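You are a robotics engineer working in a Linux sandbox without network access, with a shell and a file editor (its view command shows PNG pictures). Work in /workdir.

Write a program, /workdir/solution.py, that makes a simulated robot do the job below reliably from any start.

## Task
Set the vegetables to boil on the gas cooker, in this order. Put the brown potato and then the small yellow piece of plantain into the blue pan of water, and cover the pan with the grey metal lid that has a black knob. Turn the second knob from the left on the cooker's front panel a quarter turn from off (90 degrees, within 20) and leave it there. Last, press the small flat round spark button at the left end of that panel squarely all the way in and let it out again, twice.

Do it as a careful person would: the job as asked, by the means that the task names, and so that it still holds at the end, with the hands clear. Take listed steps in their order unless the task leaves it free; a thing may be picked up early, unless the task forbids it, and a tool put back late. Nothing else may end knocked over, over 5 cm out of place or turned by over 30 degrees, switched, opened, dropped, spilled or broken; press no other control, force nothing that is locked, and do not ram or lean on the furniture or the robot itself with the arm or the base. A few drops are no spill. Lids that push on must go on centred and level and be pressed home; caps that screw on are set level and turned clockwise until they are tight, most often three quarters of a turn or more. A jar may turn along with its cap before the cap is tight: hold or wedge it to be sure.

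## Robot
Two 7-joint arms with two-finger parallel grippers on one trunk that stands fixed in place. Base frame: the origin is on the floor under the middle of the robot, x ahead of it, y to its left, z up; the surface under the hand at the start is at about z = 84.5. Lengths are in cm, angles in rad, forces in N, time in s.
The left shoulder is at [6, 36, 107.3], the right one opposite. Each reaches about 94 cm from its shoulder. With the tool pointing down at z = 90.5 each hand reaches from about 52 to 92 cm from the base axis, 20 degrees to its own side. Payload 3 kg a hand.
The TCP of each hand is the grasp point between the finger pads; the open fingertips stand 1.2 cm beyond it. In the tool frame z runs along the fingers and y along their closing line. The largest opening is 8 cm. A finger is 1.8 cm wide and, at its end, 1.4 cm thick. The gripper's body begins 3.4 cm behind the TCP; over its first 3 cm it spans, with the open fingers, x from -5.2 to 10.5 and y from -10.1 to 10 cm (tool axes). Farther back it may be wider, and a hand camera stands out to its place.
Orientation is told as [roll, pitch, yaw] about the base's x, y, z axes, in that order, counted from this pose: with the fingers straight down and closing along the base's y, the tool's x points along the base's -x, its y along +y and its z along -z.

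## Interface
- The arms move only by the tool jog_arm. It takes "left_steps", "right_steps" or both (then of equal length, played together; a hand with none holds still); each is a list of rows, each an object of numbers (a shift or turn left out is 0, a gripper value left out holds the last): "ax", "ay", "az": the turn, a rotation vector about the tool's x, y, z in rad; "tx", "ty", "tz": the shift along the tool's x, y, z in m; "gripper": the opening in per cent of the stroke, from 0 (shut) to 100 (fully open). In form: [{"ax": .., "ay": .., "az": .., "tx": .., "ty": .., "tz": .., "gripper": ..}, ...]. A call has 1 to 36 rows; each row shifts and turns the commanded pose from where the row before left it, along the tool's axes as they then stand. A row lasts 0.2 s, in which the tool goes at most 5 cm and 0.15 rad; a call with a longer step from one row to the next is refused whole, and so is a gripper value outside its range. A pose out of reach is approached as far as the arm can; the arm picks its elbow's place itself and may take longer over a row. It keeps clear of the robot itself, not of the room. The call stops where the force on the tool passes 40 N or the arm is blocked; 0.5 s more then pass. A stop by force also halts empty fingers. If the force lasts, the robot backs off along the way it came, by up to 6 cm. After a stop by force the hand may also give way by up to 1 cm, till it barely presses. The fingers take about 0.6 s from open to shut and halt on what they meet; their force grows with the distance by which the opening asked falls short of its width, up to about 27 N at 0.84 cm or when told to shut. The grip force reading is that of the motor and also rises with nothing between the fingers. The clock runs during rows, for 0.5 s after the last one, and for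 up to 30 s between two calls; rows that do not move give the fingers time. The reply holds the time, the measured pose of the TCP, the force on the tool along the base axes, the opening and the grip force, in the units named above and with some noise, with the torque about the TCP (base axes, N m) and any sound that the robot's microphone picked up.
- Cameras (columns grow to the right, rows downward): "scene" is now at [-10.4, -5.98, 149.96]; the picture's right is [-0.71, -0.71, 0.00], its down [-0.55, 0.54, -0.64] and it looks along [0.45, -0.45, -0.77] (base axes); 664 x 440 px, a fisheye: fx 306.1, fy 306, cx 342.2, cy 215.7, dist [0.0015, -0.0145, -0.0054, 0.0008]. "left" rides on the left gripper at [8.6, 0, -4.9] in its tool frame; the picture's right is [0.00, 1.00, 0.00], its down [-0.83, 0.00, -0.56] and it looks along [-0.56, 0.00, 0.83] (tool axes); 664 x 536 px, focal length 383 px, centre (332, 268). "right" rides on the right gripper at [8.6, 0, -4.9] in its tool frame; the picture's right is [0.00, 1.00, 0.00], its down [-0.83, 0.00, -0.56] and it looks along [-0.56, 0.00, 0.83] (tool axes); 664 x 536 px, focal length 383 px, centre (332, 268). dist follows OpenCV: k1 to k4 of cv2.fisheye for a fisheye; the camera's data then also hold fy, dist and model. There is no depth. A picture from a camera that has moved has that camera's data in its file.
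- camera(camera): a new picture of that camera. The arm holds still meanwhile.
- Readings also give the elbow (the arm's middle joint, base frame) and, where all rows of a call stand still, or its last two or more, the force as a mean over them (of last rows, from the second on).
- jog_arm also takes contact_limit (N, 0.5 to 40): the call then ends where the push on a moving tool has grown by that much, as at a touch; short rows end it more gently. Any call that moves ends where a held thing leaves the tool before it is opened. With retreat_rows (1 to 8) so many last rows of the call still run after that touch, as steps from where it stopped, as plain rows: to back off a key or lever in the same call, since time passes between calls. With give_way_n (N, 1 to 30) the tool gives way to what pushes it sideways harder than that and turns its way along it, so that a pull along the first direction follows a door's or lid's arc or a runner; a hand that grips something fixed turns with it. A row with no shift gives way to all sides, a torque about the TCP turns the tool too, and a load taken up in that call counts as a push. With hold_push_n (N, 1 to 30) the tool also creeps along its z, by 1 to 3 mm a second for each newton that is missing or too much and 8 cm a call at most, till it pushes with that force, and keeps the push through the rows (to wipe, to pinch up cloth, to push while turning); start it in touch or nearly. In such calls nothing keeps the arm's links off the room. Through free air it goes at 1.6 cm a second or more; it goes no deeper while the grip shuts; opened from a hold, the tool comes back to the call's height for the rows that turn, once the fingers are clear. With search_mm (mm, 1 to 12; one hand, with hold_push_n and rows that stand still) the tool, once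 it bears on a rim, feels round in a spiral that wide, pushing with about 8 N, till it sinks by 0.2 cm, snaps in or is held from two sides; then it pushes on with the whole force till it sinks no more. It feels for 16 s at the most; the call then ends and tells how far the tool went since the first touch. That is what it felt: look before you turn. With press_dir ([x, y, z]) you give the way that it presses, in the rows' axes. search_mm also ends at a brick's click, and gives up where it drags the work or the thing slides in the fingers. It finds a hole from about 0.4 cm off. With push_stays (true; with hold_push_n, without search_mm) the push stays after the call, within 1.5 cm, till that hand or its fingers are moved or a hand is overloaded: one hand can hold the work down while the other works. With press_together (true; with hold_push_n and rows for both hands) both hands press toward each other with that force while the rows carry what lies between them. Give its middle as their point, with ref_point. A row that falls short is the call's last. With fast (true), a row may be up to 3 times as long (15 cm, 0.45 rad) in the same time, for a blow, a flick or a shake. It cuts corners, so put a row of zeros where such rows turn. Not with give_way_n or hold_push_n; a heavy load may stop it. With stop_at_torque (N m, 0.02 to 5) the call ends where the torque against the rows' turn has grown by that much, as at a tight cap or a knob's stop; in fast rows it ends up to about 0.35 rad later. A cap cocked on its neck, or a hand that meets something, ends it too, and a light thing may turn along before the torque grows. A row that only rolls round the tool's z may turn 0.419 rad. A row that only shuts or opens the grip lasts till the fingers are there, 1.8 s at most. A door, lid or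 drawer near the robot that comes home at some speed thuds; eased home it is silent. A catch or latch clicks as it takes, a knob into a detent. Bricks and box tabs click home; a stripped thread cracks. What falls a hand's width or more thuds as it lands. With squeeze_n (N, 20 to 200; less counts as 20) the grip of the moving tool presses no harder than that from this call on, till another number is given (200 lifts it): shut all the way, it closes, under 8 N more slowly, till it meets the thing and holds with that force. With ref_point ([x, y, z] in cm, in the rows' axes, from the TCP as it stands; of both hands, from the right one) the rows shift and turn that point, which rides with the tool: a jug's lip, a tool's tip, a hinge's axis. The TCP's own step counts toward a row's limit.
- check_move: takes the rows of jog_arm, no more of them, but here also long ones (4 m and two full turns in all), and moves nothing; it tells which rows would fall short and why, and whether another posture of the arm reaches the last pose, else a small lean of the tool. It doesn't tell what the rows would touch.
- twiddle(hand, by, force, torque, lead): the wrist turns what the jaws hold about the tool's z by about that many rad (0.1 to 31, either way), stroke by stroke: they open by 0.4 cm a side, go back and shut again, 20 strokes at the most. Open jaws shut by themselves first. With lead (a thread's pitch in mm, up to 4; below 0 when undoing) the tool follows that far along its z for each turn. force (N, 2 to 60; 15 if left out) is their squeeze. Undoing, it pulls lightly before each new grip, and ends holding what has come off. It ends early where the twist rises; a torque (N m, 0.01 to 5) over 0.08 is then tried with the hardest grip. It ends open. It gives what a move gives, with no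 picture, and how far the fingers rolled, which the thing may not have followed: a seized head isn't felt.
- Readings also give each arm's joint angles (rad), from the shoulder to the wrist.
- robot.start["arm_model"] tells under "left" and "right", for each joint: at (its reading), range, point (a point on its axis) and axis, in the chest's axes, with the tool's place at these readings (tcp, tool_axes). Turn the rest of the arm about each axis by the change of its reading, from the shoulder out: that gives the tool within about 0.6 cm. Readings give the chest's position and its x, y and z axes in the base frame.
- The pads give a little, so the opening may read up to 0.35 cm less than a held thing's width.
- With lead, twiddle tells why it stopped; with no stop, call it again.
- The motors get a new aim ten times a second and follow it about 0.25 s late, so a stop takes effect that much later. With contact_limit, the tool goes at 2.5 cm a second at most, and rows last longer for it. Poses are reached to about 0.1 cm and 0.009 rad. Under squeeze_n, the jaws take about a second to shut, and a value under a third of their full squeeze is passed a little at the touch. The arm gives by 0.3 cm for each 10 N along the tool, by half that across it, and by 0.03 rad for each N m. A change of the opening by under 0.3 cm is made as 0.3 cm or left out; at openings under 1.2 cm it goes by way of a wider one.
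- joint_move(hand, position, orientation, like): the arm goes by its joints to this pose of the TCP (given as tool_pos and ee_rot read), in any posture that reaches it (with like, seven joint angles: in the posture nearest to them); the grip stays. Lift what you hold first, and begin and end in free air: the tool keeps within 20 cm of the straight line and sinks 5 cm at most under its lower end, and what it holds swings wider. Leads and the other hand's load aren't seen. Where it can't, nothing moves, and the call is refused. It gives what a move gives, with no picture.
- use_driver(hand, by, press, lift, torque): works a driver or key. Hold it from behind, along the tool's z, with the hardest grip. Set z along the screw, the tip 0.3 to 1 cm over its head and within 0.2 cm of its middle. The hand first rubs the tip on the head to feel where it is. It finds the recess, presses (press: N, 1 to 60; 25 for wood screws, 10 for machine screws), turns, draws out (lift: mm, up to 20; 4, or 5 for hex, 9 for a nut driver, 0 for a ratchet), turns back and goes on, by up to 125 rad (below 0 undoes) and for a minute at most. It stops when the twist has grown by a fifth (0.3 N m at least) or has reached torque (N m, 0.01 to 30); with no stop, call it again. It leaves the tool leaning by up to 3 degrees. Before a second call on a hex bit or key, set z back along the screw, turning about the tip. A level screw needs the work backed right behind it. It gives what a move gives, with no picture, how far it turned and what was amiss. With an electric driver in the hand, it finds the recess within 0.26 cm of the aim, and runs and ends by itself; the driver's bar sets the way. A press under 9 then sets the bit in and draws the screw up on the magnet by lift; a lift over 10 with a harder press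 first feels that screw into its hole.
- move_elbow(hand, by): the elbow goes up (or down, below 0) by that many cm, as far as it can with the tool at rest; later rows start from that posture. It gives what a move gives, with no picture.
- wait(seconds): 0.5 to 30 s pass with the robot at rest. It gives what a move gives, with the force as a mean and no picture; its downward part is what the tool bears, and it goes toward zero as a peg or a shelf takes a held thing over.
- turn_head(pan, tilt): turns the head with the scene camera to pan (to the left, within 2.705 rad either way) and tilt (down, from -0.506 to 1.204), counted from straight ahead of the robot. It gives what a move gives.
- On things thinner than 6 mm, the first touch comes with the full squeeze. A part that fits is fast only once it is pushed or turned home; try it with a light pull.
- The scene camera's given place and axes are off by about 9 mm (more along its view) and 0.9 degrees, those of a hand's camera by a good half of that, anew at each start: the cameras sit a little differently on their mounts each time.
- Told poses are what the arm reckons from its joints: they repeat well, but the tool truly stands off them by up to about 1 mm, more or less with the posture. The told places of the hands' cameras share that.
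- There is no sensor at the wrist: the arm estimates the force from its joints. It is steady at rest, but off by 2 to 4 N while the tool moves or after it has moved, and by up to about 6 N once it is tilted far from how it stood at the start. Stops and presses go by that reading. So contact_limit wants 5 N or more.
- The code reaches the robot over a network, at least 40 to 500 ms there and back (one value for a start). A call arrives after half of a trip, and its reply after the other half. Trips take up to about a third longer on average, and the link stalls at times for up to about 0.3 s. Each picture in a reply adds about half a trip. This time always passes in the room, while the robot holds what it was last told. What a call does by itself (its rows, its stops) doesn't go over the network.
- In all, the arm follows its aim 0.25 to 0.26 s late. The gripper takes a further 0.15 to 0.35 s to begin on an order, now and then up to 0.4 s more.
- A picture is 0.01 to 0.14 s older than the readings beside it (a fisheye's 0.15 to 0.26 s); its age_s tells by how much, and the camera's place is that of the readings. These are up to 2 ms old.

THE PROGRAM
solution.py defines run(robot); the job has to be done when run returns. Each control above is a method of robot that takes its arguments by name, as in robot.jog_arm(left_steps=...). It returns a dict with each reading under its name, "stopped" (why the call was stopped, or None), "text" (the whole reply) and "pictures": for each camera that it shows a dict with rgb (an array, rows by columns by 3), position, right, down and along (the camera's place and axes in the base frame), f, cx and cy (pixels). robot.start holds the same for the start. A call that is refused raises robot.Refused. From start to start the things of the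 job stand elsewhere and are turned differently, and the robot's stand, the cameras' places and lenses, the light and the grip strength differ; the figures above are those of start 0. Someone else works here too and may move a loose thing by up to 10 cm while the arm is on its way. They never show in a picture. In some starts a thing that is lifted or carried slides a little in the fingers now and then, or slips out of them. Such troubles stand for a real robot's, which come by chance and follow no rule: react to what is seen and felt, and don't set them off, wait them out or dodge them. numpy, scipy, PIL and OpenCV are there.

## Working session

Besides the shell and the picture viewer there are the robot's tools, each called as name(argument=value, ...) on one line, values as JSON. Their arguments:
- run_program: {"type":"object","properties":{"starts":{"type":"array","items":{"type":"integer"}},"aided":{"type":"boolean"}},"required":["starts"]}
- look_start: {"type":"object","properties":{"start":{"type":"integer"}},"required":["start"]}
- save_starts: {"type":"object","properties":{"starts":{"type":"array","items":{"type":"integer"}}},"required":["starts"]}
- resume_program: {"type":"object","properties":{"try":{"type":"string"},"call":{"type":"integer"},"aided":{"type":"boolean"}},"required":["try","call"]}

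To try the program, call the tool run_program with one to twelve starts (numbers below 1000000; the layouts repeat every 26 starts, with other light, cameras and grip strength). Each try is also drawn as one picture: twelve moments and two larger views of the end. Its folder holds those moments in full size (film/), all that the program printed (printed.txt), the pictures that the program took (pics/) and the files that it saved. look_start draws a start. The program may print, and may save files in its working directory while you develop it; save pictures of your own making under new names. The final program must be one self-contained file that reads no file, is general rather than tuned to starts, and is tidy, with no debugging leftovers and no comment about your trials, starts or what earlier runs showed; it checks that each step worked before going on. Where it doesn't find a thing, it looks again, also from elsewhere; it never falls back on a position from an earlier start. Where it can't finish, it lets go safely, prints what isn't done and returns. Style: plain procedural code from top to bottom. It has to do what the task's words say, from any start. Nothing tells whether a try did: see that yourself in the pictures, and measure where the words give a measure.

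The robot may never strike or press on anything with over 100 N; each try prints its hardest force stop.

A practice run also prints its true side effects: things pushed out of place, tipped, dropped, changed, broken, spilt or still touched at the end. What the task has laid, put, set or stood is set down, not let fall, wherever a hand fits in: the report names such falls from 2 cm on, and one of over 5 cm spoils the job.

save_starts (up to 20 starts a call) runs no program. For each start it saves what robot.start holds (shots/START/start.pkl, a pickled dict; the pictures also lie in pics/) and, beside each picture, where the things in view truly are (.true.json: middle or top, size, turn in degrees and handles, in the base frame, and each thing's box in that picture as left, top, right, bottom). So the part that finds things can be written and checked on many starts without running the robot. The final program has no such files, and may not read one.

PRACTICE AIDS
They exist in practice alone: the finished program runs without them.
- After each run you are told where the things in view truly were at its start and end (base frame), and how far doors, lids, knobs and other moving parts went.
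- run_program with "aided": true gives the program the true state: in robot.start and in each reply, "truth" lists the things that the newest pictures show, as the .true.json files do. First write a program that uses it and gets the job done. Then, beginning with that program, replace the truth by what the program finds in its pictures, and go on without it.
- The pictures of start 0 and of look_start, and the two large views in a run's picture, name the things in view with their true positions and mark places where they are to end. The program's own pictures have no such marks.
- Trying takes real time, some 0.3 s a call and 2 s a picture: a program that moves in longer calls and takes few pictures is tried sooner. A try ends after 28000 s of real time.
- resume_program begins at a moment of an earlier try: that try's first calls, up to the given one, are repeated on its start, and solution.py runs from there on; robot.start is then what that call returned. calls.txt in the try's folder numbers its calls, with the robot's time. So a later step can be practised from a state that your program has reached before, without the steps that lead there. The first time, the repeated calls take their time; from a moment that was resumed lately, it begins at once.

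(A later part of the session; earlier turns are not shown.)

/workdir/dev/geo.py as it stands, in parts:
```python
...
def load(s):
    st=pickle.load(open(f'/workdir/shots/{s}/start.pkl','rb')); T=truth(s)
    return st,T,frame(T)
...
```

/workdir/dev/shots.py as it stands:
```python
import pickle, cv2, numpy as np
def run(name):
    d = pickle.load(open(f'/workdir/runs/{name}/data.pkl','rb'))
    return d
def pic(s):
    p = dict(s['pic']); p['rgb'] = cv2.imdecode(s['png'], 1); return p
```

```bash
cd /workdir/dev; cat src/d1_cam.py src/d2_hob.py src/d3_things.py; cat src/z_debug.py; cat ev.sh
```

```text
# ---------------------------------------------------------------- the hands' cameras

CAMERA_PLACE = np.array([8.6, 0.0, -4.9])     # in the tool's frame, as are its right, down and along
CAMERA_AXES = np.array([(0.0, 1.0, 0.0), (-0.8269, 0.0, -0.5623), (-0.5623, 0.0, 0.8269)]).T
MOUNT_PLAY = np.array([0.3, 0.3, 0.6, 0.006, 0.006, 0.006])

# Two outer edges of an open finger's black tip, from end to end in the tool's frame.
FINGER_EDGES = np.array([((0.88, 4.98, 0.65), (0.88, 4.98, -0.65)), ((0.65, 4.78, -0.62), (-0.55, 4.78, -0.62))])


def remounted(picture, position, axes, mount):
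    """The picture as taken from a camera pose that is shifted and turned a little in its own axes."""
    return dict(picture, position=position + axes @ mount[:3], axes=axes @ turn(mount[3:]))


def project(picture, points):
    """The columns and rows at which points show; far outside the picture for points behind the camera."""
    local = (points - picture["position"]) @ picture["axes"]
    slopes = np.where(local[..., 2:] > 1, local[..., :2] / np.maximum(local[..., 2:], 1), 50)
    return picture["f"] * slopes + [picture["cx"] - 0.5, picture["cy"] - 0.5]


def sight_lines(picture, pixels):
    slopes = (pixels - np.array([picture["cx"] - 0.5, picture["cy"] - 0.5])) / picture["f"]
    return np.concatenate([slopes, np.ones_like(slopes[..., :1])], -1) @ picture["axes"].T


def on_level(picture, lines, z):
    """Where lines of sight meet a height; very far off for those that don't go down."""
    return picture["position"] + lines * (z - picture["position"][2]) / np.minimum(lines[..., 2:], -1e-3)


def level_grid(middle, half, step):
    """A square table of points round a middle, with x along its rows and y along its columns."""
    offsets = np.arange(-half, half + step / 2, step)
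    return middle + np.stack([*np.meshgrid(offsets, offsets), np.zeros((len(offsets),) * 2)], -1)


def values_at(image, pixels):
    """An image's values at a table of columns and rows, with NaN outside it."""
    return cv2.remap(image, pixels.astype(np.float32), None, cv2.INTER_LINEAR, borderValue=(np.nan,) * 4)


def steepest_rise(profiles, offsets):
    """For each row of values: the offset at which it rises most steeply, and that slope."""
    slopes = gaussian_filter1d(np.nan_to_num(np.gradient(profiles, offsets, axis=1)), 2, axis=1)
    return offsets[slopes.argmax(1)], slopes.max(1)


def camera_mount(picture):
    """How a hand's camera is shifted and turned on its mount, from the open fingers in its picture."""
    grey = gaussian_filter(picture["rgb"].mean(2, dtype=np.float32), 0.7)
    edges = np.array([np.linspace(*edge * [1, side, 1], 40)[::side] for side in (-1, 1) for edge in FINGER_EDGES])
    points, ahead = edges.reshape(-1, 3), np.gradient(edges, axis=1).reshape(-1, 3)

    def outline(mount, shifts=0.0):
        view = remounted(picture, CAMERA_PLACE, CAMERA_AXES, mount)
        pixels = project(view, points - shifts)
        return pixels, unit(project(view, points - shifts + ahead) - pixels)[..., ::-1] * [1, -1]

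    shifts = np.array(list(itertools.product(*[np.arange(-1.2, 1.21, 0.1)] * 2, np.arange(-2.4, 2.41, 0.2))))
    pixels, normals = outline(np.zeros(6), (shifts @ CAMERA_AXES.T)[:, None])
    contrast = values_at(grey, pixels + 4 * normals) - values_at(grey, pixels - 4 * normals)
    mount = np.r_[shifts[np.nan_to_num(np.clip(contrast, -50, 80), nan=30).mean(1).argmax()], 0, 0, 0]
    for span in (8, 3):
        pixels, normals = outline(mount)
        offsets = np.arange(-span, span + 0.1, 0.2)
        found, slope = steepest_rise(values_at(grey, pixels[:, None] + offsets[:, None] * normals[:, None]), offsets)
        seen = pixels + found[:, None] * normals
        mount = least_squares(lambda x: np.r_[dot(seen - outline(x)[0], normals)[slope > 10] / 0.4, x / MOUNT_PLAY],
                              mount, loss="soft_l1", x_scale=MOUNT_PLAY).x
    return mount


def develop(picture, mount, opening=OPEN):
    """Adds the camera's true pose to a picture, and its red, green and blue on a scale of ratios of light."""
    smooth = cv2.GaussianBlur(picture["rgb"].astype(np.float32), (0, 0), 0.8)
    tones = np.log((smooth + 6) / (280 - smooth))
    fingers = round(170 + 21 * (OPEN - opening))
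    tones[385:, :fingers] = tones[385:, -fingers:] = np.nan
    axes = np.stack([picture["right"], picture["down"], picture["along"]], 1)
    return remounted(dict(picture, tones=tones), np.array(picture["position"]), axes, mount)


def snap(world, hand):
    picture, mounts = world["robot"].camera(camera=hand)["pictures"][hand], world["mounts"][hand]
    if finger_gap(world, hand) > OPEN - 0.05 and len(mounts) < 7:
        mounts.append(camera_mount(picture))
    return develop(picture, np.median(mounts, axis=0), finger_gap(world, hand))
# ---------------------------------------------------------------- seeing the cooker

HOB = np.array([29.85, -5.3, 87.35])          # the middle of the pan supports
KNOB, BUTTON = np.array([0.0, 0.0, 79.8]), np.array([0.4, 15.3, 79.7])
PANEL_IN, PANEL_UP, PANEL_LEFT = np.array([(0.976, 0.0, -0.22), (0.22, 0.0, 0.976), (0.0, 1.0, 0.0)])
KNOB_STEP, KNOB_TOP, MARK_RADIUS = 8.0, 1.75, 1.21


def support_bars():
    """The black bars of the pan supports, as pairs of level points from the hob's middle."""
    bars = []
    for burner in itertools.product((-11.45, 11.45), (-11.75, 11.75)):
        for u, v in itertools.product((-1, 0, 1), repeat=2):
            rim = np.array([u * (10.8 if u * burner[0] > 0 else 11.45), v * 10.9])
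            if u and v:
                bars += [(burner + rim, burner + rim * share) for share in ((0.37, 0.37), (0, 1), (1, 0))]
            elif u or v:
                bars.append((burner + rim, burner + rim * 0.21))
    return np.array(bars)


def match_hob(picture, middle, half, step, yaws):
    """The best match of the pan supports round a place, facing the robot: its score, middle and yaw."""
    grid = level_grid(at_height(middle, HOB[2]), half + 33, step)
    light = values_at(picture["tones"].mean(2), project(picture, grid))
    disc = cv2.getStructuringElement(cv2.MORPH_ELLIPSE, (int(0.8 / step) * 2 + 1,) * 2)
    ridges = np.minimum(cv2.morphologyEx(np.nan_to_num(light), cv2.MORPH_BLACKHAT, disc), 0.6) * np.isfinite(light)
    size, matches = round(33 / step), []
    places = grid[size:-size, size:-size]
    for yaw in yaws:
        pattern = np.zeros((2 * size + 1,) * 2, np.uint8)
        bars = (support_bars() @ turn(yaw * UP)[:2, :2].T / step + size) * 16
        cv2.polylines(pattern, np.round(bars).astype(np.int32), False, 255, 1, cv2.LINE_AA, shift=4)
        pattern = gaussian_filter(pattern / np.float32(255), 0.3 / step)
        pattern -= gaussian_filter(pattern, 1.0 / step)
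        scores = cv2.matchTemplate(ridges, pattern / np.maximum(pattern, 0).sum(), cv2.TM_CCORR)
        scores *= unit(places[..., :2]) @ heading(yaw)[:2] > 0.6
        matches.append((scores.max(), places.reshape(-1, 3)[scores.argmax()], yaw))
    return max(matches, key=lambda match: match[0])


def find_hob(picture):
    """How well a picture shows the hob, with the origin and the axes that it gives to the cooker's frame."""
    _, middle, yaw = match_hob(picture, picture["position"], 85, 0.4, np.radians(np.arange(-90, 90, 2)))
    score, middle, yaw = match_hob(picture, middle, 1.5, 0.1, yaw + np.radians(np.arange(-2, 2, 0.25)))
    return score, middle - turn(yaw * UP) @ HOB, turn(yaw * UP)


def red_mark(world, picture, top):
    """The column and row of the red mark near the middle of a knob's top, or None."""
    pixels = project(picture, to_base(world, top + level_grid(0, 3.2, 0.04)[..., :2] @ [PANEL_LEFT, PANEL_UP]))
    red, green, blue = np.moveaxis(values_at(np.log(picture["rgb"] + np.float32(6)), pixels), -1, 0)
    redness = cv2.morphologyEx(np.nan_to_num(red - np.maximum(green, blue)), cv2.MORPH_TOPHAT, np.ones((13, 13)))
    redness = gaussian_filter(redness, 1.5)
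    patches = label(redness > redness.max() / 2)[0]
    mark = patches == patches.flat[redness.argmax()]
    return pixels[mark].mean(0) if redness.max() > 0.2 and 60 < mark.sum() < 280 else None


def read_panel(world, picture):
    """Sets the cooker's frame right by the first and third knobs; gives the second one's angle, or None."""
    tops = KNOB - KNOB_TOP * PANEL_IN + KNOB_STEP * np.outer((1, -1, 0), PANEL_LEFT)
    marks = [red_mark(world, picture, top) for top in tops]
    if any(mark is None for mark in marks):
        return None

    def frame(x):
        return dict(origin=to_base(world, x[:3]), axes=world["axes"] @ turn(x[3] * UP))

    def misfits(x):
        pointers = np.array([PANEL_UP, PANEL_UP, np.cos(x[4]) * PANEL_UP - np.sin(x[4]) * PANEL_LEFT])
        return np.r_[(project(picture, to_base(frame(x), tops + MARK_RADIUS * pointers)) - marks).ravel(), 4 * x[2]]

    fit = least_squares(misfits, [0, 0, 0, 0, np.pi / 3])
    if np.abs(fit.fun).max() > 4:
        return None
    world.update(frame(fit.x * [1, 1, 0, 1, 1]))
    return fit.x[4]
# ---------------------------------------------------------------- seeing the loose things

PAN_RADIUS, PAN_RIM, LID_KNOB_RISE = 6.9, 96.1, 4.1
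WIDTH = {"potato": 5.6, "plantain": 3.7, "lid": 3.2}       # the lid is known by its knob

# The height of a thing's middle on a worktop, a radius within it, one beyond it and its least contrast in tint.
LOOKS = {"potato": (91.2, 1.6, 5.4, 0.3), "plantain": (89.9, 0.9, 3.1, 0.6), "lid": (91.7, 0.9, 2.5, 1.2)}
RISE = {"potato": 0.7, "plantain": -0.2, "lid": 0.1}        # of a thing's middle over that of its outlines
AROUND = heading(np.linspace(0, 2 * np.pi, 72, endpoint=False))


def tint(world, picture, name):
    """An image that is high where a picture has the colour of a thing; the orange floor is blanked."""
    red, green, blue = np.moveaxis(picture["tones"], -1, 0)
    if name == "lid":
        return -(red + green + blue) / 3
    lines = sight_lines(picture, np.moveaxis(np.indices(red.shape)[::-1], 0, -1))
    counter, hob = (to_cooker(world, on_level(picture, lines, z)) for z in (COUNTER_TOP, 84))
    worktop = (counter[..., 0] > -1) & (counter[..., 1] > 27) | (hob[..., 0] > 3) & (np.abs(hob[..., 1] + 5) < 24)
    if name == "plantain":
        return np.minimum(green - blue, 0.75 * (red - blue)) * worktop
    return (red - blue) * (worktop & (green - (red + blue) / 2 < 0.25))


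def view_grid(picture, z, step):
    """The points of a level table that show in a picture, with their columns and rows."""
    aim = on_level(picture, picture["axes"][:, 2], z)
    grid = level_grid(aim, min(1.1 * np.linalg.norm(aim - picture["position"]), 50), step)
    return grid, project(picture, grid)


def glimpse(world, picture, name, near=None):
    """The place over a worktop where a patch of a thing's colour and size stands out most, or None.

    If a place is given, patches count the more the nearer they are to it.
    """
    height, inner, outer, least = LOOKS[name]
    grid, pixels = view_grid(picture, height if near is None else near[2], 0.25)
    scale = picture["f"] / np.linalg.norm(grid - picture["position"], axis=-1, keepdims=True)
    image = cv2.GaussianBlur(tint(world, picture, name), (0, 0), 1.5)
    inside, outside = (np.array([values_at(image, pixels + radius * scale * way[:2]) for way in AROUND[::4]])
                       for radius in (inner, outer))
    contrasts = np.sort(np.minimum(inside - outside, 1.8), axis=0)
    scores = np.nan_to_num(contrasts[1:5].mean(0) - 0.1 * np.ptp(inside, axis=0)) * np.isfinite(contrasts[10])
    local = to_cooker(world, grid)
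    scores *= (scores > least) & (box_distance(local * [1, 1, 0.5], WORKTOPS) < 0) & (box_distance(local, FURNITURE) > 0)
    if near is not None:
        scores /= 10 + np.linalg.norm(grid - near, axis=-1)
    return grid.reshape(-1, 3)[scores.argmax()] if scores.any() else None


def sight(world, picture, name, near):
    """Where a thing's middle shows at the height of a place, with its outline if all of it shows; or None."""
    place = glimpse(world, picture, name, near)
    if place is None:
        return None
    image, (_, inner, outer, _) = tint(world, picture, name), LOOKS[name]
    radii = np.arange(inner, outer, 0.03)
    for _ in range(2):
        line = unit(place - picture["position"])
        across = unit(np.cross(picture["axes"][:, 1], line))
        ways = AROUND[:, :2] @ np.array([across, np.cross(line, across)])
        profiles = values_at(image, project(picture, place + radii[:, None] * ways[:, None]))
        if np.isnan(profiles[:, len(radii) // 2]).any():
            return dict(place=place, outline=None, eye=picture["position"])
        low, high = np.nanpercentile(profiles[:, -8:], 70), np.percentile(profiles[:, :4], 15)
        within = np.clip((profiles - low) / (high - low), 0.3, 0.7)
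        extent = median_filter(steepest_rise(-within, radii)[0], 5, mode="wrap")
        middle = 2 / 3 * extent ** 3 @ ways / (extent ** 2).sum()
        place = on_level(picture, place + middle - picture["position"], near[2])
    return dict(place=place, outline=extent[:, None] * ways - middle, eye=picture["position"])


def widths_and_slants(place, sightings):
    """A thing's width along each level heading, and how far from opposite the fingers would touch it there."""
    rises, spans = [], []
    for seen in sightings:
        line = seen["place"] - seen["eye"]
        rises.append(-AROUND @ line / line[2])
        outline = seen["outline"] * (place[2] - seen["eye"][2]) / line[2]
        spans.append(np.ptp(outline @ unit(AROUND + rises[-1][:, None] * UP).T, axis=0))
    spans, rise = gaussian_filter1d(spans, 2, mode="wrap"), np.mean(rises, axis=0)
    upward = ((rises - rise) * spans).sum(0) / ((rises - rise) ** 2).sum(0)
    widths = spans.mean(0) - upward * rise
    sideways = (np.roll(widths, 1) - np.roll(widths, -1)) * len(AROUND) / (4 * np.pi)
    return widths, np.hypot(upward, sideways) / widths


def measure(name, sightings):
    """A thing's place, and the heading to close along if that matters, from three sightings that agree; or None."""
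    eyes = np.array([seen["eye"] for seen in sightings])
    lines = unit(np.array([seen["place"] for seen in sightings]) - eyes)
    across = np.eye(3) - lines[:, :, None] * lines[:, None]
    place = np.linalg.solve(across.sum(0), np.einsum("nij,nj->i", across, eyes))
    misfit = np.linalg.norm(np.cross(lines, place - eyes), axis=1).max()
    widths, slants = widths_and_slants(place, sightings)
    if misfit > 0.7 or not 85 < place[2] < 103 or not 0.65 < widths.min() / WIDTH[name] < 1.3:
        return None
    closing = None
    if name == "potato":
        closing = 2 * np.pi * (slants + 0.15 * widths).argmin() / len(AROUND)
    elif name == "plantain" and widths.min() < WIDTH[name] - 0.35:
        closing = 2 * np.pi * widths.argmin() / len(AROUND) + np.pi / 2
    return dict(place=place + RISE[name] * UP, closing=closing)


def pan_rim(picture):
    """The middle of the pan's blue rim, or None where it doesn't show."""
    grid, pixels = view_grid(picture, PAN_RIM, 0.15)
    blue = picture["tones"][..., 2] - picture["tones"][..., 0]
    level = np.nan_to_num(np.clip(values_at(blue, pixels), 0, 0.6))
    rings = (cv2.dilate(level, np.ones((3, 3))), PAN_RADIUS + 0.1), (-level, PAN_RADIUS - 0.7)
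    scores = sum(np.roll(image, -np.round(radius / 0.15 * way[1::-1]).astype(int), (0, 1))
                 for way in AROUND[::2] for image, radius in rings)
    place = grid.reshape(-1, 3)[scores.argmax()]
    radii = PAN_RADIUS + np.arange(-0.9, 0.7, 0.02)
    extent, slope = steepest_rise(values_at(blue, project(picture, place + radii[:, None] * AROUND[:, None])), radii)
    edge = (place + extent[:, None] * AROUND)[:, :2]
    fit = least_squares(lambda x: np.where(slope > 0.8, np.linalg.norm(edge - x, axis=1) - PAN_RADIUS, 1), place[:2],
                        loss="cauchy", f_scale=0.1)
    return at_height(fit.x, PAN_RIM) if (np.abs(fit.fun) < 0.2).sum() > 26 else None


def pan_handle(pictures, rim):
    """The heading of the pan's handle: a bright stem and then a black bar."""
    ways = heading(np.radians(np.arange(0, 360, 2.0)))[:, None]
    spine, scores = rim - 0.8 * UP + np.arange(8.5, 20, 0.5)[:, None] * ways, 0
    for picture in pictures:
        light = np.array([values_at(picture["tones"].mean(2), project(picture, spine + side * np.cross(UP, ways)))
                          for side in (-1.6, -0.7, 0, 0.7, 1.6)])
        contrasts = np.minimum(light[0], light[4]) - light[1:4].mean(0)
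        contrasts[:, :4] = light[1:4, :, :2].max((0, 2))[:, None] - light[1:4, :, 4:8].mean(0) - 0.5
        scores += np.nan_to_num(np.clip(contrasts, -0.6, 1.0)).sum(1)
    return ways[gaussian_filter1d(scores, 1, mode="wrap").argmax(), 0]


def plantain_in_hand(world, hand):
    position, axes = tool_pose(world, hand)
    picture = snap(world, hand)
    pixels = project(picture, position + level_grid(0, 0.7, 0.1) @ picture["axes"].T + 0.8 * axes[:, 2])
    red, green, blue = np.median(values_at(picture["tones"], pixels), axis=(0, 1))
    return green - blue > 0.8 and green - (red + blue) / 2 > 0.1


import pickle, sys, time, traceback
_plain_run = run
_DEBUG = {"shots": [], "log": None, "world": None, "skip": set()}
def _say(*a):
    if _DEBUG["log"] is None: _DEBUG["log"] = open("log.txt", "w")
    print(*a, file=_DEBUG["log"], flush=True)
def _stack():
    return ">".join(f.name for f in traceback.extract_stack() if f.filename.endswith("solution.py") and not f.name.startswith(("_", "<")) and f.name not in ("run", "call", "traced"))
class _Spy:
    def __init__(self, robot): self._r = robot; self.start = robot.start; self.Refused = robot.Refused; self.n = 0; self.h = "left"
    def __getattr__(self, name):
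        def call(**k):
            w = _DEBUG["world"]
            try: r = getattr(self._r, name)(**k)
            except self.Refused as e: _say("  REFUSED", name, _stack(), e, k.get("hand"), np.round(k.get("like", 0), 2).tolist(), [joints(w, h).round(2).tolist() for h in HANDS]); raise
            self.n += 1
            if name == "camera":
                c = k["camera"]; p = r["pictures"][c]
                state = {x: w.get(x) for x in ("origin", "axes", "mounts")}; state["things"] = {n: dict(t) for n, t in w["things"].items()}
                _DEBUG["shots"].append(dict(n=self.n, tag=_stack(), hand=c, pic={x: y for x, y in p.items() if x != "rgb"}, png=cv2.imencode(".png", p["rgb"])[1], truth=r.get("truth"), state=state,
                                            r={x: y for x, y in w["readings"].items() if x not in ("pictures", "truth", "text")}))
                _say(self.n, "pic", len(_DEBUG["shots"]) - 1, c, _stack())
            else:
                h = k.get("hand") or ("left" if "left_steps" in k else "right" if "right_steps" in k else self.h); self.h = h
                heard = [l for l in r["text"].split("\n") if l.startswith("heard")]
                tcp = np.round(to_cooker(w, np.array(r[h + "_tool_pos"])), 1).tolist() if "origin" in w else r[h + "_tool_pos"]
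                _say(self.n, "t%.0f" % r["time"], name[:5], h[0], _stack().split(">", 1)[-1], tcp, "w", r[h + "_gripper_width"], r[h + "_grip_force"], "F", r[h + "_contact_force"], *heard, "STOP " + r["stopped"][:110] if r["stopped"] else "")
            return r
        return call
def _trace(name):
    f = globals()[name]
    def traced(*a, **k):
        t = time.process_time(); out = f(*a, **k); w = _DEBUG["world"]
        def short(x):
            if isinstance(x, dict): return {n: short(v) for n, v in x.items() if n in ("hand", "cost", "total", "place", "closing", "score", "misfit", "firm", "potato", "plantain")}
            if isinstance(x, (list, tuple)): return [short(v) for v in x]
            if isinstance(x, np.ndarray) and x.shape == (3,) and x[2] > 50 and "origin" in w: return np.round(to_cooker(w, x), 2).tolist()
            if isinstance(x, np.ndarray): return np.round(x, 2).tolist()
            return round(float(x), 2) if isinstance(x, (float, np.floating)) else x
        _say("   =", name, *[x for x in a if isinstance(x, str)], "->", short(out), "cpu %.1f" % (time.process_time() - t)); return out
    globals()[name] = traced
for _n in "reach measure glimpse sight still_there pan_rim pan_handle read_panel plantain_in_hand find_hob".split():
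    if _n in globals(): _trace(_n)
_plain_survey = survey
def survey(world):
    _DEBUG["world"] = world; _plain_survey(world); _say("   = origin", world["origin"], np.degrees(np.arctan2(world["axes"][1, 0], world["axes"][0, 0])))
def run(robot):
    try: _plain_run(_Spy(robot))
    finally:
        start = {k: v for k, v in robot.start.items()}
        pickle.dump(dict(shots=_DEBUG["shots"], start=start), open("data.pkl", "wb"))
#!/bin/bash
# unusual events of a run
for d in /workdir/runs/$1_start*; do L=$d/log.txt; echo "== $(basename $d) joint $(grep -c ' joint ' $L) pics $(grep -c ' pic ' $L) measures $(grep -c '= measure' $L) takes $(grep -c 'take>set_fingers.*w [0-9.]* 2\|close_gently \[' $L) $(tail -1 $d/printed.txt | cut -c1-80)"; grep "STOP\|REFUSED\|thud\|reach -> None\|measure.* -> None\|sight.* -> None\|read_panel -> None\|-> False\|search>" $L | grep -v "move_lid>carry>jog.*as much as was asked\| joint .*search>" | sed 's/the commanded pose is now.*//; s/stopped in //' | cut -c1-${2:-210} | head -${3:-12}; done
```

```bash
cd /workdir/runs/029_start16; ls; grep -n "plantain" log.txt | head -5; awk '$1>=78 && $1<=104' log.txt | cut -c1-260; cat printed.txt | tail -20 | cut -c1-400
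```

```text
calls.txt
data.pkl
film
film.png
log.txt
pics
printed.txt
solution.py
4:   = glimpse plantain -> None cpu 0.1
8:   = glimpse plantain -> None cpu 0.1
18:   = glimpse plantain -> [11.51, 38.44, 89.9] cpu 0.1
47:   = glimpse plantain -> None cpu 0.1
48:   = glimpse plantain -> None cpu 0.1
78 pic 20 right put_in_pan>locate>inspect>look_round>snap
79 t120 jog_a r locate>inspect>look_round>jog [10.8, 32.3, 99.7] w 7.99 0.0 F [-1.5, -0.8, 0.7] 
80 pic 21 right put_in_pan>locate>inspect>look_round>snap
81 t122 jog_a r locate>inspect>look_round>jog [2.8, 30.6, 99.2] w 7.99 0.1 F [-1.7, -1.0, 0.5] 
82 pic 22 right put_in_pan>locate>inspect>look_round>snap
83 t124 jog_a r take>reach>jog [6.9, 34.3, 97.1] w 7.99 0.1 F [-0.3, 0.2, 0.9] 
84 pic 23 right put_in_pan>take>still_there>snap
85 t125 jog_a r take>set_fingers [6.9, 34.3, 97.0] w 6.01 0.1 F [-0.1, 0.1, 1.2] 
86 t126 jog_a r take>jog [9.1, 36.1, 94.4] w 6.01 0.0 F [-0.5, 0.1, 0.2] 
87 pic 24 right put_in_pan>take>still_there>snap
88 t130 jog_a r take>jog [11.8, 38.5, 90.7] w 6.01 0.1 F [-1.5, -0.3, 0.9] 
89 t132 jog_a r take>close_gently>set_fingers [11.8, 38.5, 90.7] w 3.14 0.6 F [-2.3, -0.5, 0.5] STOP stopped in row 1 (right hand): the held thing left the tool; the commanded pose is now the measured one
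90 t133 wait r take>close_gently [11.8, 38.5, 90.7] w 3.18 2.3 F [-2.5, -0.1, 0.4] 
91 t134 jog_a r take>jog [11.8, 38.5, 91.6] w 3.18 2.6 F [-1.2, 0.2, -0.3] 
92 pic 25 right put_in_pan>take>holds>plantain_in_hand>snap
93 t136 jog_a r carry>jog [9.6, 36.6, 96.8] w 3.18 2.2 F [-1.3, -0.9, 1.0] 
94 pic 26 right put_in_pan>carry>holds>plantain_in_hand>snap
95 t140 jog_a r lower_into_pan>reach>jog [21.9, 6.6, 102.6] w 3.18 2.7 F [-1.3, 0.5, -1.2] 
96 pic 27 right put_in_pan>lower_into_pan>carry>holds>plantain_in_hand>snap
97 pic 28 right put_in_pan>lower_into_pan>snap
98 t141 jog_a r lower_into_pan>jog [22.0, 6.4, 99.6] w 3.18 1.9 F [-0.8, -1.9, -0.3] 
99 t145 jog_a r lower_into_pan>jog [22.0, 6.4, 93.9] w 3.18 2.6 F [-0.9, -0.5, -1.0] 
100 t146 jog_a r lower_into_pan>release>set_fingers [21.9, 6.4, 93.9] w 4.68 0.1 F [-1.2, -0.3, -1.6] 
101 t148 jog_a r lower_into_pan>release>jog [21.9, 6.4, 102.6] w 4.68 0.0 F [-1.2, -0.8, -1.8] 
102 t149 jog_a r lower_into_pan>release>set_fingers [21.9, 6.4, 102.6] w 7.98 0.1 F [-1.4, -0.7, -1.6] 
103 t150 joint r view_pan>look_round>reach_view>reach>travel [20.6, 1.5, 103.3] w 7.98 0.1 F [0.6, -0.2, 0.0] 
104 t152 joint r view_pan>look_round>reach_view>reach>travel [15.2, 10.2, 106.9] w 7.98 0.0 F [0.0, -0.5, -1.3] 
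All steps are done.
```

```bash
cd /workdir/dev; cat src/x_exp5.py; cat mk.sh; cat r2.py; cat fake.py
```

```text
import pickle
def run(robot):
    world = {"robot": robot, "readings": robot.start, "random": np.random.default_rng(0), "things": {}, "in pan": {}, "parked": set(), "held": None}
    world["origin"] = np.array([58.5, -48.7, 0]); world["axes"] = np.eye(3)
    rng = np.random.default_rng(1); out = []
    print(travel(world, "right", np.array([-1.93, -0.5, 0, 2.6, 0, 1.3, -0.8])))
    fake = dict(world, axes=turn(UP * np.radians(-45)))
    while len(out) < 70:
        lean = turn(rng.normal(size=3) * 0.2)
        axes = lean @ panel_axes(fake, rng.choice([0, 45, 90, 180, 225, 270]) * np.pi / 180)
        end = np.array([30, -42, 79]) + rng.normal(size=3) * 3
        away = unit(np.array([0.7, 0.5, 0.7]) + rng.normal(size=3) * 0.4)
        start = (end + 14 * away, axes); goal = (end - 10 * away, axes)
        q = postures("left", start)
        if not len(q): continue
        q = q[clearance(world, "left", q) > 4]
        if not len(q): continue
        d = np.linalg.norm(q - joints(world, "left"), axis=1) + rng.uniform(0, 1.5, len(q)); q = q[d.argmin()]
        track, miss = follow("left", q[None], [start] + between(start, goal, 2, 0.1))
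        if miss[0] > 0.5 or joint_margin(track).min() < 0.05: continue
        balls = arm_balls("left", track[:, 0])[0]
        if (box_distance(to_cooker(world, balls[:, MOVING]), FURNITURE) - RADII[MOVING]).min() < 2: continue
        if not travel(world, "left", q): out.append(dict(kind="refused", q=q)); continue
        stop = jog(world, "left", [goal], step=1.5)
        out.append(dict(kind="jog", q=joints(world, "left"), right=joints(world, "right"), text=world["readings"]["text"], stop=stop, short=np.linalg.norm(tool_pose(world, "left")[0] - goal[0])))
        jog(world, "left", [start])
    pickle.dump(out, open("probe.pkl", "wb"))
    print([o["kind"] for o in out].count("refused")); print([o["text"][:500] for o in out if o["kind"] == "jog"][0])
#!/bin/bash
cd /workdir/dev/src
out=/workdir/solution.py
for f in "$@"; do cat $f; echo; echo; done | cat -s > /dev/null
python - "$@" <<'P'
import sys
open('/workdir/solution.py','w').write("\n\n\n".join(open(f).read().strip("\n") for f in sys.argv[1:])+"\n")
P
python -m pyflakes $out 2>/dev/null || python -m py_compile $out
import shots, sheet, sys, cv2
name=sys.argv[1]; d=shots.run(name); idx=list(map(int,sys.argv[2].split(',')))
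sheet.sheet([shots.pic(d['shots'][i])['rgb'][...,::-1].copy() for i in idx],'/workdir/view/a.png',int(sys.argv[3]) if len(sys.argv)>3 else 3,int(sys.argv[4]) if len(sys.argv)>4 else 480,[f"{i} {d['shots'][i]['tag'][-30:]}" for i in idx])
"""Kinematic stand-in for testing the planner and the job logic with stubbed vision."""
import lib, geo, numpy as np, sys, time, pickle
from scipy.spatial.transform import Rotation
m=lib.build('a_kin.py','b_plan.py','c_move.py','d1_cam.py','d2_hob.py','d3_things.py','e_ways.py','g_job.py')
class Refused(Exception): pass
class Fake:
    Refused=Refused
    def __init__(s,n,seed=None):
        st,T,(o,R)=geo.load(n); s.w=dict(origin=o,axes=R)
        s.q={h:np.array(st[h+'_joint angles']) for h in m.HANDS}; s.gap={h:8.0 for h in m.HANDS}
        L={k:m.to_cooker(s.w,np.array(T[v]['centre'])) for k,v in (('potato','potato'),('plantain','fried plantain piece')) if v in T}
        s.closing=np.radians(T['potato']['yaw']+97) if 'potato' in T else 0.3
        rng=np.random.default_rng(seed or 0)
        if seed or len(L)<2:
            while True:
                L={'potato':np.array([rng.uniform(4,39),rng.uniform(30,44),91.2]),'plantain':np.array([rng.uniform(3,39),rng.uniform(29,45),89.9])}
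                if m.apart(*L.values())>8: break
            s.closing=rng.uniform(0,6.28)
        if seed:
            s.w['origin']=o+np.r_[rng.uniform(-1.5,1.5,2),0]; s.w['axes']=R@m.turn(m.UP*rng.uniform(-.03,.03))
        L['pan']=np.array([18.5,6.3,96.1]); L['lid']=np.array([26,-17.3,91.7])
        s.things={k:m.to_base(s.w,v) for k,v in L.items()}; s.local=L
        s.held=None; s.knob=0; s.clicks=0; s.calls=0; s.events=[]; s.down=False; s.onknob=None; s.worst=(99,None); s.joint=0
        s.start=s.reply()
    def pose(s,h): o,a=m.link_frames(h,s.q[h]); return o[0,7],a[0,7]
    def reply(s,stopped=None,text=''):
        r=dict(stopped=stopped,text=text); s.calls+=1
        for h in m.HANDS:
            p,a=s.pose(h); r[h+'_tool_pos']=p.tolist(); r[h+'_ee_rot']=Rotation.from_matrix(a@m.TOOL_DOWN).as_euler('xyz').tolist()
            r[h+'_joint angles']=s.q[h].tolist(); r[h+'_gripper_width']=s.gap[h]; r[h+'_grip_force']=7.0 if s.held else 0; r[h+'_contact_force']=[0,0,0]
        return r
    def check(s,h,qs):
        w=dict(s.w,things={n:dict(place=np.array([500,0,90.])) for n in m.SHAPES},held=None,readings=s.reply()); w['in pan']={}; s.calls-=1
        c=m.clearance(w,h,qs,opening=None).min()
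        if c<s.worst[0]: s.worst=(round(c,1),h,[f.name for f in __import__('traceback').extract_stack()][3:-2])
    def joint_move(s,hand,position,orientation,like):
        like=np.array(like); qs=np.linspace(s.q[hand],like,12); s.joint+=1
        g=(m.arm_distance(m.arm_balls(hand,qs)[0],m.OTHER[hand],s.q[m.OTHER[hand]])-m.RADII).min()
        if g<0: s.events.append('refused'); raise Refused('no way')
        s.check(hand,qs); s.q[hand]=like; s.carry(hand); return s.reply()
    def carry(s,h):
        if s.held and s.held[0]==h: s.things[s.held[1]]=s.pose(h)[0]+s.held[2]
    def wait(s,seconds): return s.reply()
    def jog_arm(s,left_steps=None,right_steps=None,**k):
        h='left' if left_steps else 'right'; p,a=s.pose(h); text=''; qs=[s.q[h]]; stop=None
        for row in left_steps or right_steps:
            if 'gripper' in row:
                want=row['gripper']*8/100
                if want<s.gap[h] and not s.held:
                    for n,w in m.WIDTH.items():
                        if np.linalg.norm(s.things[n]-p)<2 and want<w: s.held=(h,n,s.things[n]-p); want=w
                    if np.linalg.norm(m.to_cooker(s.w,p)-m.KNOB)<3 and want<1: s.onknob=a; want=1.0
                elif s.held and s.held[0]==h and want>s.gap[h]:
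                    n=s.held[1]; s.held=None
                    if n!='lid': s.things[n][2]=m.LOOKS[n][0]
                elif s.onknob is not None and want>s.gap[h]:
                    s.knob+=m.turn_between(s.onknob,a)@(s.w['axes']@m.PANEL_IN); s.onknob=None
                s.gap[h]=want; continue
            p=p+a@np.array([row.get(x,0) for x in ('tx','ty','tz')])*100; a=a@m.turn([row.get(x,0) for x in ('ax','ay','az')])
            s.q[h]=np.clip(m.follow(h,s.q[h][None],[(p,a),(p,a)])[0][-1,0],m.LOW,m.HIGH); qs.append(s.q[h]); s.carry(h)
            if s.held and s.held[1]=='lid' and m.apart(s.things['lid'],s.things['pan'])<1 and s.things['lid'][2]<100.3: stop='contact'; break
            d=m.to_cooker(s.w,p+1.2*a[:,2])-m.BUTTON; down=np.linalg.norm(d)<1.5 and d@m.PANEL_IN>0.13
            if down and not s.down: s.clicks+=1; text='heard: click'
            s.down=down
        s.check(h,np.array(qs)); return s.reply(stop,text)
def stub(F):
    def cam(h): p,a=F.pose(h); return dict(position=p+a@m.CAMERA_PLACE,axes=a@m.CAMERA_AXES,f=383,cx=332,cy=268,hand=h)
    def shows(pic,x): c=m.project(pic,x); return 20<c[0]<640 and 20<c[1]<510
    m.snap=lambda w,h: cam(h); m.first_pictures=lambda w: (cam(h) for h in m.HANDS)
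    m.find_hob=lambda p:(0.25,F.w['origin'],F.w['axes'])
    m.glimpse=lambda w,p,n,z=None: F.things[n].copy() if shows(p,F.things[n]) else None
    m.pan_rim=lambda p: F.things['pan'].copy() if shows(p,F.things['pan']) or m.apart(p['position'],F.things['pan'])<14 else None
    m.pan_handle=lambda ps,rim: -F.w['axes'][:,1]
    m.sight=lambda w,p,n,near: dict(place=F.things[n].copy(),outline=1,eye=p['position']) if shows(p,F.things[n]) else None
    m.measure=lambda n,ss: dict(place=F.things[n].copy(),closing=F.closing if n=='potato' else None)
    m.plantain_in_hand=lambda w,h: bool(F.held); m.read_panel=lambda w,p: F.knob
    if not hasattr(m,'plain_reach'): m.plain_reach=m.reach
    def reach(w,ways,**fit):
        r=m.plain_reach(w,ways,**fit); who=[f.name for f in __import__('traceback').extract_stack()][-5:-1]
        if r is None: F.events.append('None:'+'>'.join(who[-3:]))
        elif who[-1] in ('take','lower_into_pan','turn_knob','press_button'): F.costs.append(f"{who[-1][:4]}{r['hand'][0]}{r['total']:.0f}")
        return r
    m.reach=reach; F.costs=[]
def trial(n,seed=None):
    F=Fake(n,seed); stub(F); t=time.process_time()
    import io,contextlib; out=io.StringIO()
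    with contextlib.redirect_stdout(out): m.run(F)
    print(n,seed,'OK' if 'All steps' in out.getvalue() else out.getvalue()[:60],'calls',F.calls,'j',F.joint,'cpu %.0f'%(time.process_time()-t),*F.costs,F.events,F.worst[0],flush=True)
    return F
if __name__=='__main__':
    for a in sys.argv[1:]:
        n,_,seed=a.partition(':'); trial(int(n),int(seed) if seed else None)
```

```bash
cd /workdir/dev; python r2.py 029_start16 20,23,24,25,26,28 3 560; grep -h "close_gently" /workdir/runs/02[2-9]_start*/log.txt | cut -c1-150; python - <<'E'
import pickle,numpy as np
d=pickle.load(open('/workdir/runs/029_start16/data.pkl','rb'))
for i in (20,24,25,26):
    s=d['shots'][i]
    print(i,[t for t in (s['truth'] or []) if 'plantain' in str(t.get('name'))] if isinstance(s['truth'],list) else {k:v for k,v in s['truth'].items()})
E
```

```text
51 t76 jog_a r take>close_gently>set_fingers [3.6, 40.7, 91.0] w 3.43 6.4 F [0.1, -0.9, 1.2] 
52 t77 wait r take>close_gently [3.6, 40.7, 91.0] w 3.43 6.4 F [0.3, -0.8, 1.3] 
55 t86 jog_a r take>close_gently>set_fingers [24.4, 34.5, 90.9] w 3.4 6.8 F [-0.4, -0.6, 0.0] 
56 t87 wait r take>close_gently [24.4, 34.5, 90.9] w 3.4 6.8 F [-0.2, -0.6, 0.3] 
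53 t90 jog_a l take>close_gently>set_fingers [5.3, 37.4, 90.8] w 3.38 8.2 F [0.9, -0.3, -1.0] 
54 t91 wait l take>close_gently [5.3, 37.4, 90.8] w 3.38 8.1 F [0.8, -0.3, -1.1] 
55 t79 jog_a r take>close_gently>set_fingers [16.4, 29.2, 90.8] w 3.39 8.8 F [-1.3, 0.0, -0.7] 
56 t81 wait r take>close_gently [16.4, 29.2, 90.8] w 3.39 8.5 F [-1.5, 0.1, -0.4] 
53 t96 jog_a r take>close_gently>set_fingers [33.3, 33.8, 90.8] w 3.18 0.1 F [0.9, 1.7, 0.3] 
54 t98 wait r take>close_gently [33.3, 33.8, 90.8] w 3.18 0.0 F [0.8, 1.6, 0.2] 
55 t99 jog_a r take>close_gently>set_fingers [33.3, 33.8, 90.8] w 2.81 0.2 F [0.9, 1.7, 0.3] 
56 t101 wait r take>close_gently [33.3, 33.8, 90.8] w 2.81 0.1 F [1.0, 1.7, 0.2] 
57 t102 jog_a r take>close_gently>set_fingers [33.3, 33.8, 90.8] w 2.41 0.1 F [0.8, 1.7, 0.3] 
58 t104 wait r take>close_gently [33.3, 33.8, 90.8] w 2.41 0.0 F [0.8, 1.8, 0.3] 
87 t154 jog_a r take>close_gently>set_fingers [42.9, 36.7, 90.9] w 3.37 10.4 F [-0.2, 0.4, 2.1] 
88 t156 wait r take>close_gently [42.9, 36.7, 90.9] w 3.33 8.9 F [-0.1, 0.3, 2.1] 
68 t108 jog_a r take>close_gently>set_fingers [13.6, 37.7, 90.9] w 3.2 0.1 F [0.6, 1.4, 0.1] 
69 t110 wait r take>close_gently [13.6, 37.7, 90.9] w 3.2 0.0 F [0.7, 1.3, 0.0] 
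70 t111 jog_a r take>close_gently>set_fingers [13.6, 37.7, 90.9] w 2.82 0.1 F [0.6, 1.4, 0.2] 
71 t112 wait r take>close_gently [13.6, 37.7, 90.9] w 2.82 0.1 F [0.7, 1.3, 0.1] 
72 t114 jog_a r take>close_gently>set_fingers [13.6, 37.7, 90.9] w 2.4 0.1 F [0.7, 1.4, 0.1] 
73 t115 wait r take>close_gently [13.6, 37.7, 90.9] w 2.4 0.1 F [0.7, 1.3, 0.1] 
94 t141 jog_a r take>close_gently>set_fingers [5.3, 39.2, 91.0] w 3.39 7.6 F [0.5, -0.7, -1.2] 
95 t143 wait r take>close_gently [5.3, 39.2, 91.0] w 3.39 7.3 F [0.5, -0.7, -1.1] 
59 t88 jog_a r take>close_gently>set_fingers [3.5, 40.7, 91.0] w 3.43 6.1 F [0.2, -1.7, 0.0] 
60 t89 wait r take>close_gently [3.5, 40.7, 91.0] w 3.43 7.1 F [-0.1, -1.7, -0.1] 
69 t128 jog_a l take>close_gently>set_fingers [18.4, 34.2, 91.0] w 3.4 7.8 F [-0.2, -0.3, 0.1] 
70 t129 wait l take>close_gently [18.4, 34.2, 91.0] w 3.4 8.1 F [0.1, 0.0, 0.3] 
62 t89 jog_a r take>close_gently>set_fingers [3.6, 40.7, 90.9] w 3.43 6.6 F [0.5, -0.8, -0.2] 
63 t91 wait r take>close_gently [3.6, 40.7, 90.9] w 3.43 6.6 F [0.6, -1.1, -0.2] 
67 t100 jog_a r take>close_gently>set_fingers [16.6, 29.2, 90.9] w 3.42 8.0 F [0.3, 1.4, 0.8] 
68 t101 wait r take>close_gently [16.6, 29.2, 90.9] w 3.42 7.7 F [0.2, 1.4, 0.6] 
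73 t125 jog_a l take>close_gently>set_fingers [18.3, 34.3, 91.1] w 3.4 6.1 F [-0.5, -0.9, 0.0] 
74 t126 wait l take>close_gently [18.3, 34.3, 91.1] w 3.4 6.4 F [-0.5, -0.7, 0.0] 
72 t107 jog_a r take>close_gently>set_fingers [24.3, 34.1, 90.8] w 3.41 7.4 F [0.2, 0.8, 0.8] 
73 t108 wait r take>close_gently [24.3, 34.1, 90.8] w 3.41 7.2 F [0.2, 0.7, 0.9] 
66 t114 jog_a l take>close_gently>set_fingers [5.2, 37.6, 91.1] w 3.38 7.8 F [0.3, 1.0, -1.1] 
67 t116 wait l take>close_gently [5.2, 37.6, 91.1] w 3.38 8.2 F [0.3, 0.9, -1.1] 
75 t113 jog_a l take>close_gently>set_fingers [37.2, 40.5, 91.1] w 3.39 6.7 F [-1.1, -0.7, -0.5] 
76 t114 wait l take>close_gently [37.2, 40.5, 91.1] w 3.39 6.5 F [-1.1, -0.7, -0.6] 
67 t94 jog_a r take>close_gently>set_fingers [12.9, 30.1, 90.8] w 3.42 7.2 F [0.9, 0.6, 1.4] 
68 t96 wait r take>close_gently [12.9, 30.1, 90.8] w 3.42 7.6 F [0.8, 0.7, 1.3] 
89 t132 jog_a r take>close_gently>set_fingers [11.8, 38.5, 90.7] w 3.14 0.6 F [-2.3, -0.5, 0.5] STOP stopped in row 1 (right hand): the held thing lef
90 t133 wait r take>close_gently [11.8, 38.5, 90.7] w 3.18 2.3 F [-2.5, -0.1, 0.4] 
69 t93 jog_a r take>close_gently>set_fingers [4.0, 41.2, 90.9] w 3.42 6.4 F [-1.2, -0.8, 0.2] 
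70 t95 wait r take>close_gently [4.0, 41.2, 90.9] w 3.42 6.1 F [-1.6, -0.6, -0.1] 
65 t118 jog_a r take>close_gently>set_fingers [34.4, 41.8, 90.9] w 3.37 9.1 F [-0.1, 1.4, 2.3] 
66 t119 wait r take>close_gently [34.4, 41.8, 90.9] w 3.37 9.5 F [0.0, 1.3, 2.3] 
78 t121 jog_a r take>close_gently>set_fingers [14.4, 37.8, 90.7] w 3.39 7.0 F [-0.3, 0.8, -1.0] 
79 t123 wait r take>close_gently [14.4, 37.8, 90.7] w 3.39 7.3 F [-0.5, 0.7, -1.0] 
107 t204 jog_a r take>close_gently>set_fingers [14.2, 39.3, 90.9] w 3.39 7.9 F [-1.1, 0.4, -1.0] 
108 t206 wait r take>close_gently [14.2, 39.3, 90.9] w 3.39 7.2 F [-1.0, 0.3, -0.9] 
20 [{'name': 'fried plantain piece', 'centre': [74.7, 24.4, 89.9], 'size': [3.7, 3.7, 2.8], 'yaw': 6.0, 'tilt': 0, 'foot_top_z': [88.5, 91.3]}]
24 [{'name': 'fried plantain piece', 'centre': [74.7, 24.4, 89.9], 'size': [3.7, 3.7, 2.8], 'yaw': 6.0, 'tilt': 0, 'foot_top_z': [88.5, 91.3]}]
25 [{'name': 'fried plantain piece', 'centre': [74.7, 24.4, 90.8], 'size': [3.7, 3.7, 2.8], 'yaw': 6.0, 'tilt': 1, 'foot_top_z': [89.4, 92.3]}]
26 [{'name': 'fried plantain piece', 'centre': [72.5, 22.5, 96.0], 'size': [3.7, 3.7, 2.8], 'yaw': 5.0, 'tilt': 0, 'foot_top_z': [94.6, 97.4]}]
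```

View /workdir/view/a.png

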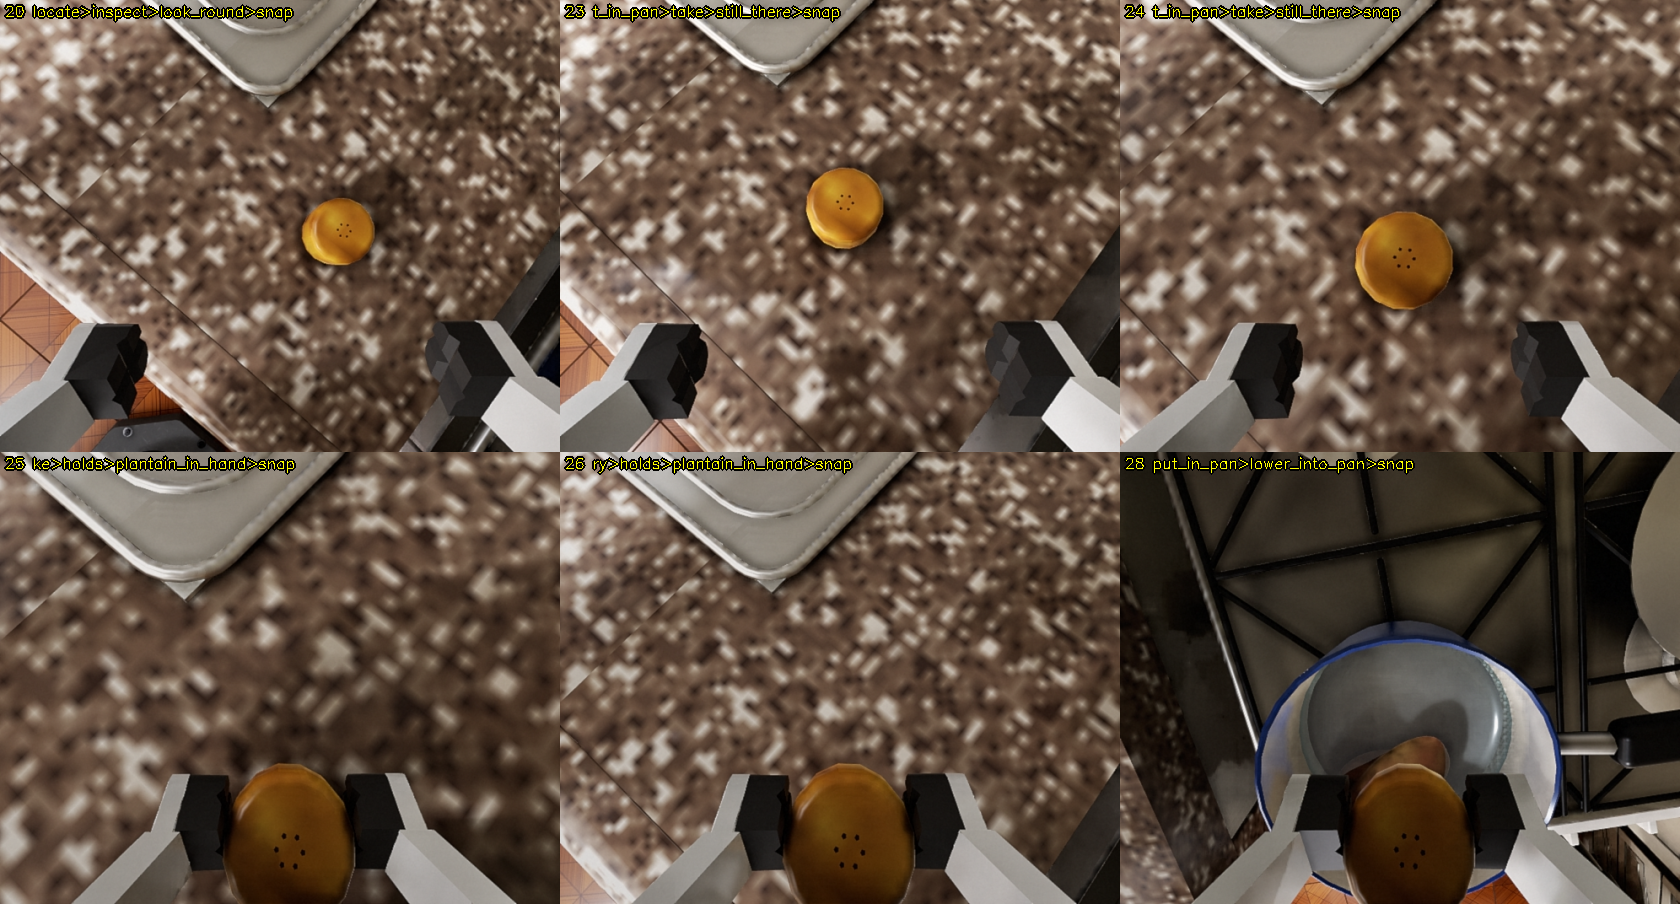

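```bash
cd /workdir/runs; sed -n 84,92p 029_start16/calls.txt | cut -c1-250; ls | tr '\n' ' '; for d in 011_start16 012_start16 013* 014* 015*; do echo "== $d"; grep -i "grip\|gentl\| w " $d/printed.txt | head -14 | cut -c1-150; done; cat /workdir/dev/src/x_exp4.py
```

```text
84 123.8 s camera
85 125.2 s jog_arm
86 126.1 s jog_arm
87 126.2 s camera
88 129.6 s jog_arm
89 131.6 s jog_arm
90 133.0 s wait
91 134.1 s jog_arm
92 134.2 s camera
002_start1 004_start3 005_start6 006_start6 007_start12 007_start18 007_start6 008_start24 008_start6 008_start7 009_start24 010_start0 010_start13 010_start16 011_start16 012_start0 012_start13 012_start16 012_start19 013_start16 014_start16 015_start16 016_start0 017_start16 018_start16 019_start16 020_start0 021_start13 022_start0 022_start1 022_start11 022_start19 022_start36 022_start4 023_start19 026_start19 027_start0 027_start2 028_start0 028_start19 028_start2 028_start27 029_start11 029_start12 029_start13 029_start16 029_start26 029_start36 029_start4 029_start9 == 011_start16
== 012_start16
== 013_start16
== 014_start16
== 015_start16
def rows_to(world, hand, poses):
    path = [tool_pose(world, hand)] + list(poses)
    return [dict(zip(("tx", "ty", "tz", "ax", "ay", "az"), np.r_[(b[0] - a[0]) @ a[1] / 100, turn_between(a[1], b[1]) @ a[1]].tolist())) for a, b in zip(path, path[1:])]
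def run(robot):
    world = {"robot": robot, "readings": robot.start, "random": np.random.default_rng(0), "things": {}, "in pan": {}, "parked": set(), "held": None}
    world["origin"] = np.array([31.7, -44.0, 0]); world["axes"] = turn(UP * np.radians(-45))
    print(np.round(joints(world, "left"), 2), np.round(joints(world, "right"), 2))
    for hand in HANDS:
        for roll in (0, 180):
            axes = panel_axes(world, np.radians(roll)); p = to_base(world, KNOB) - 1.5 * world["axes"] @ PANEL_IN
            r = robot.check_move(**{hand + "_steps": rows_to(world, hand, [backed((p, axes), 2.8), (p, axes), (p, panel_axes(world, np.radians(roll + 90)))])})
            print(hand, roll, [k for k in r], r["text"][:900])
```

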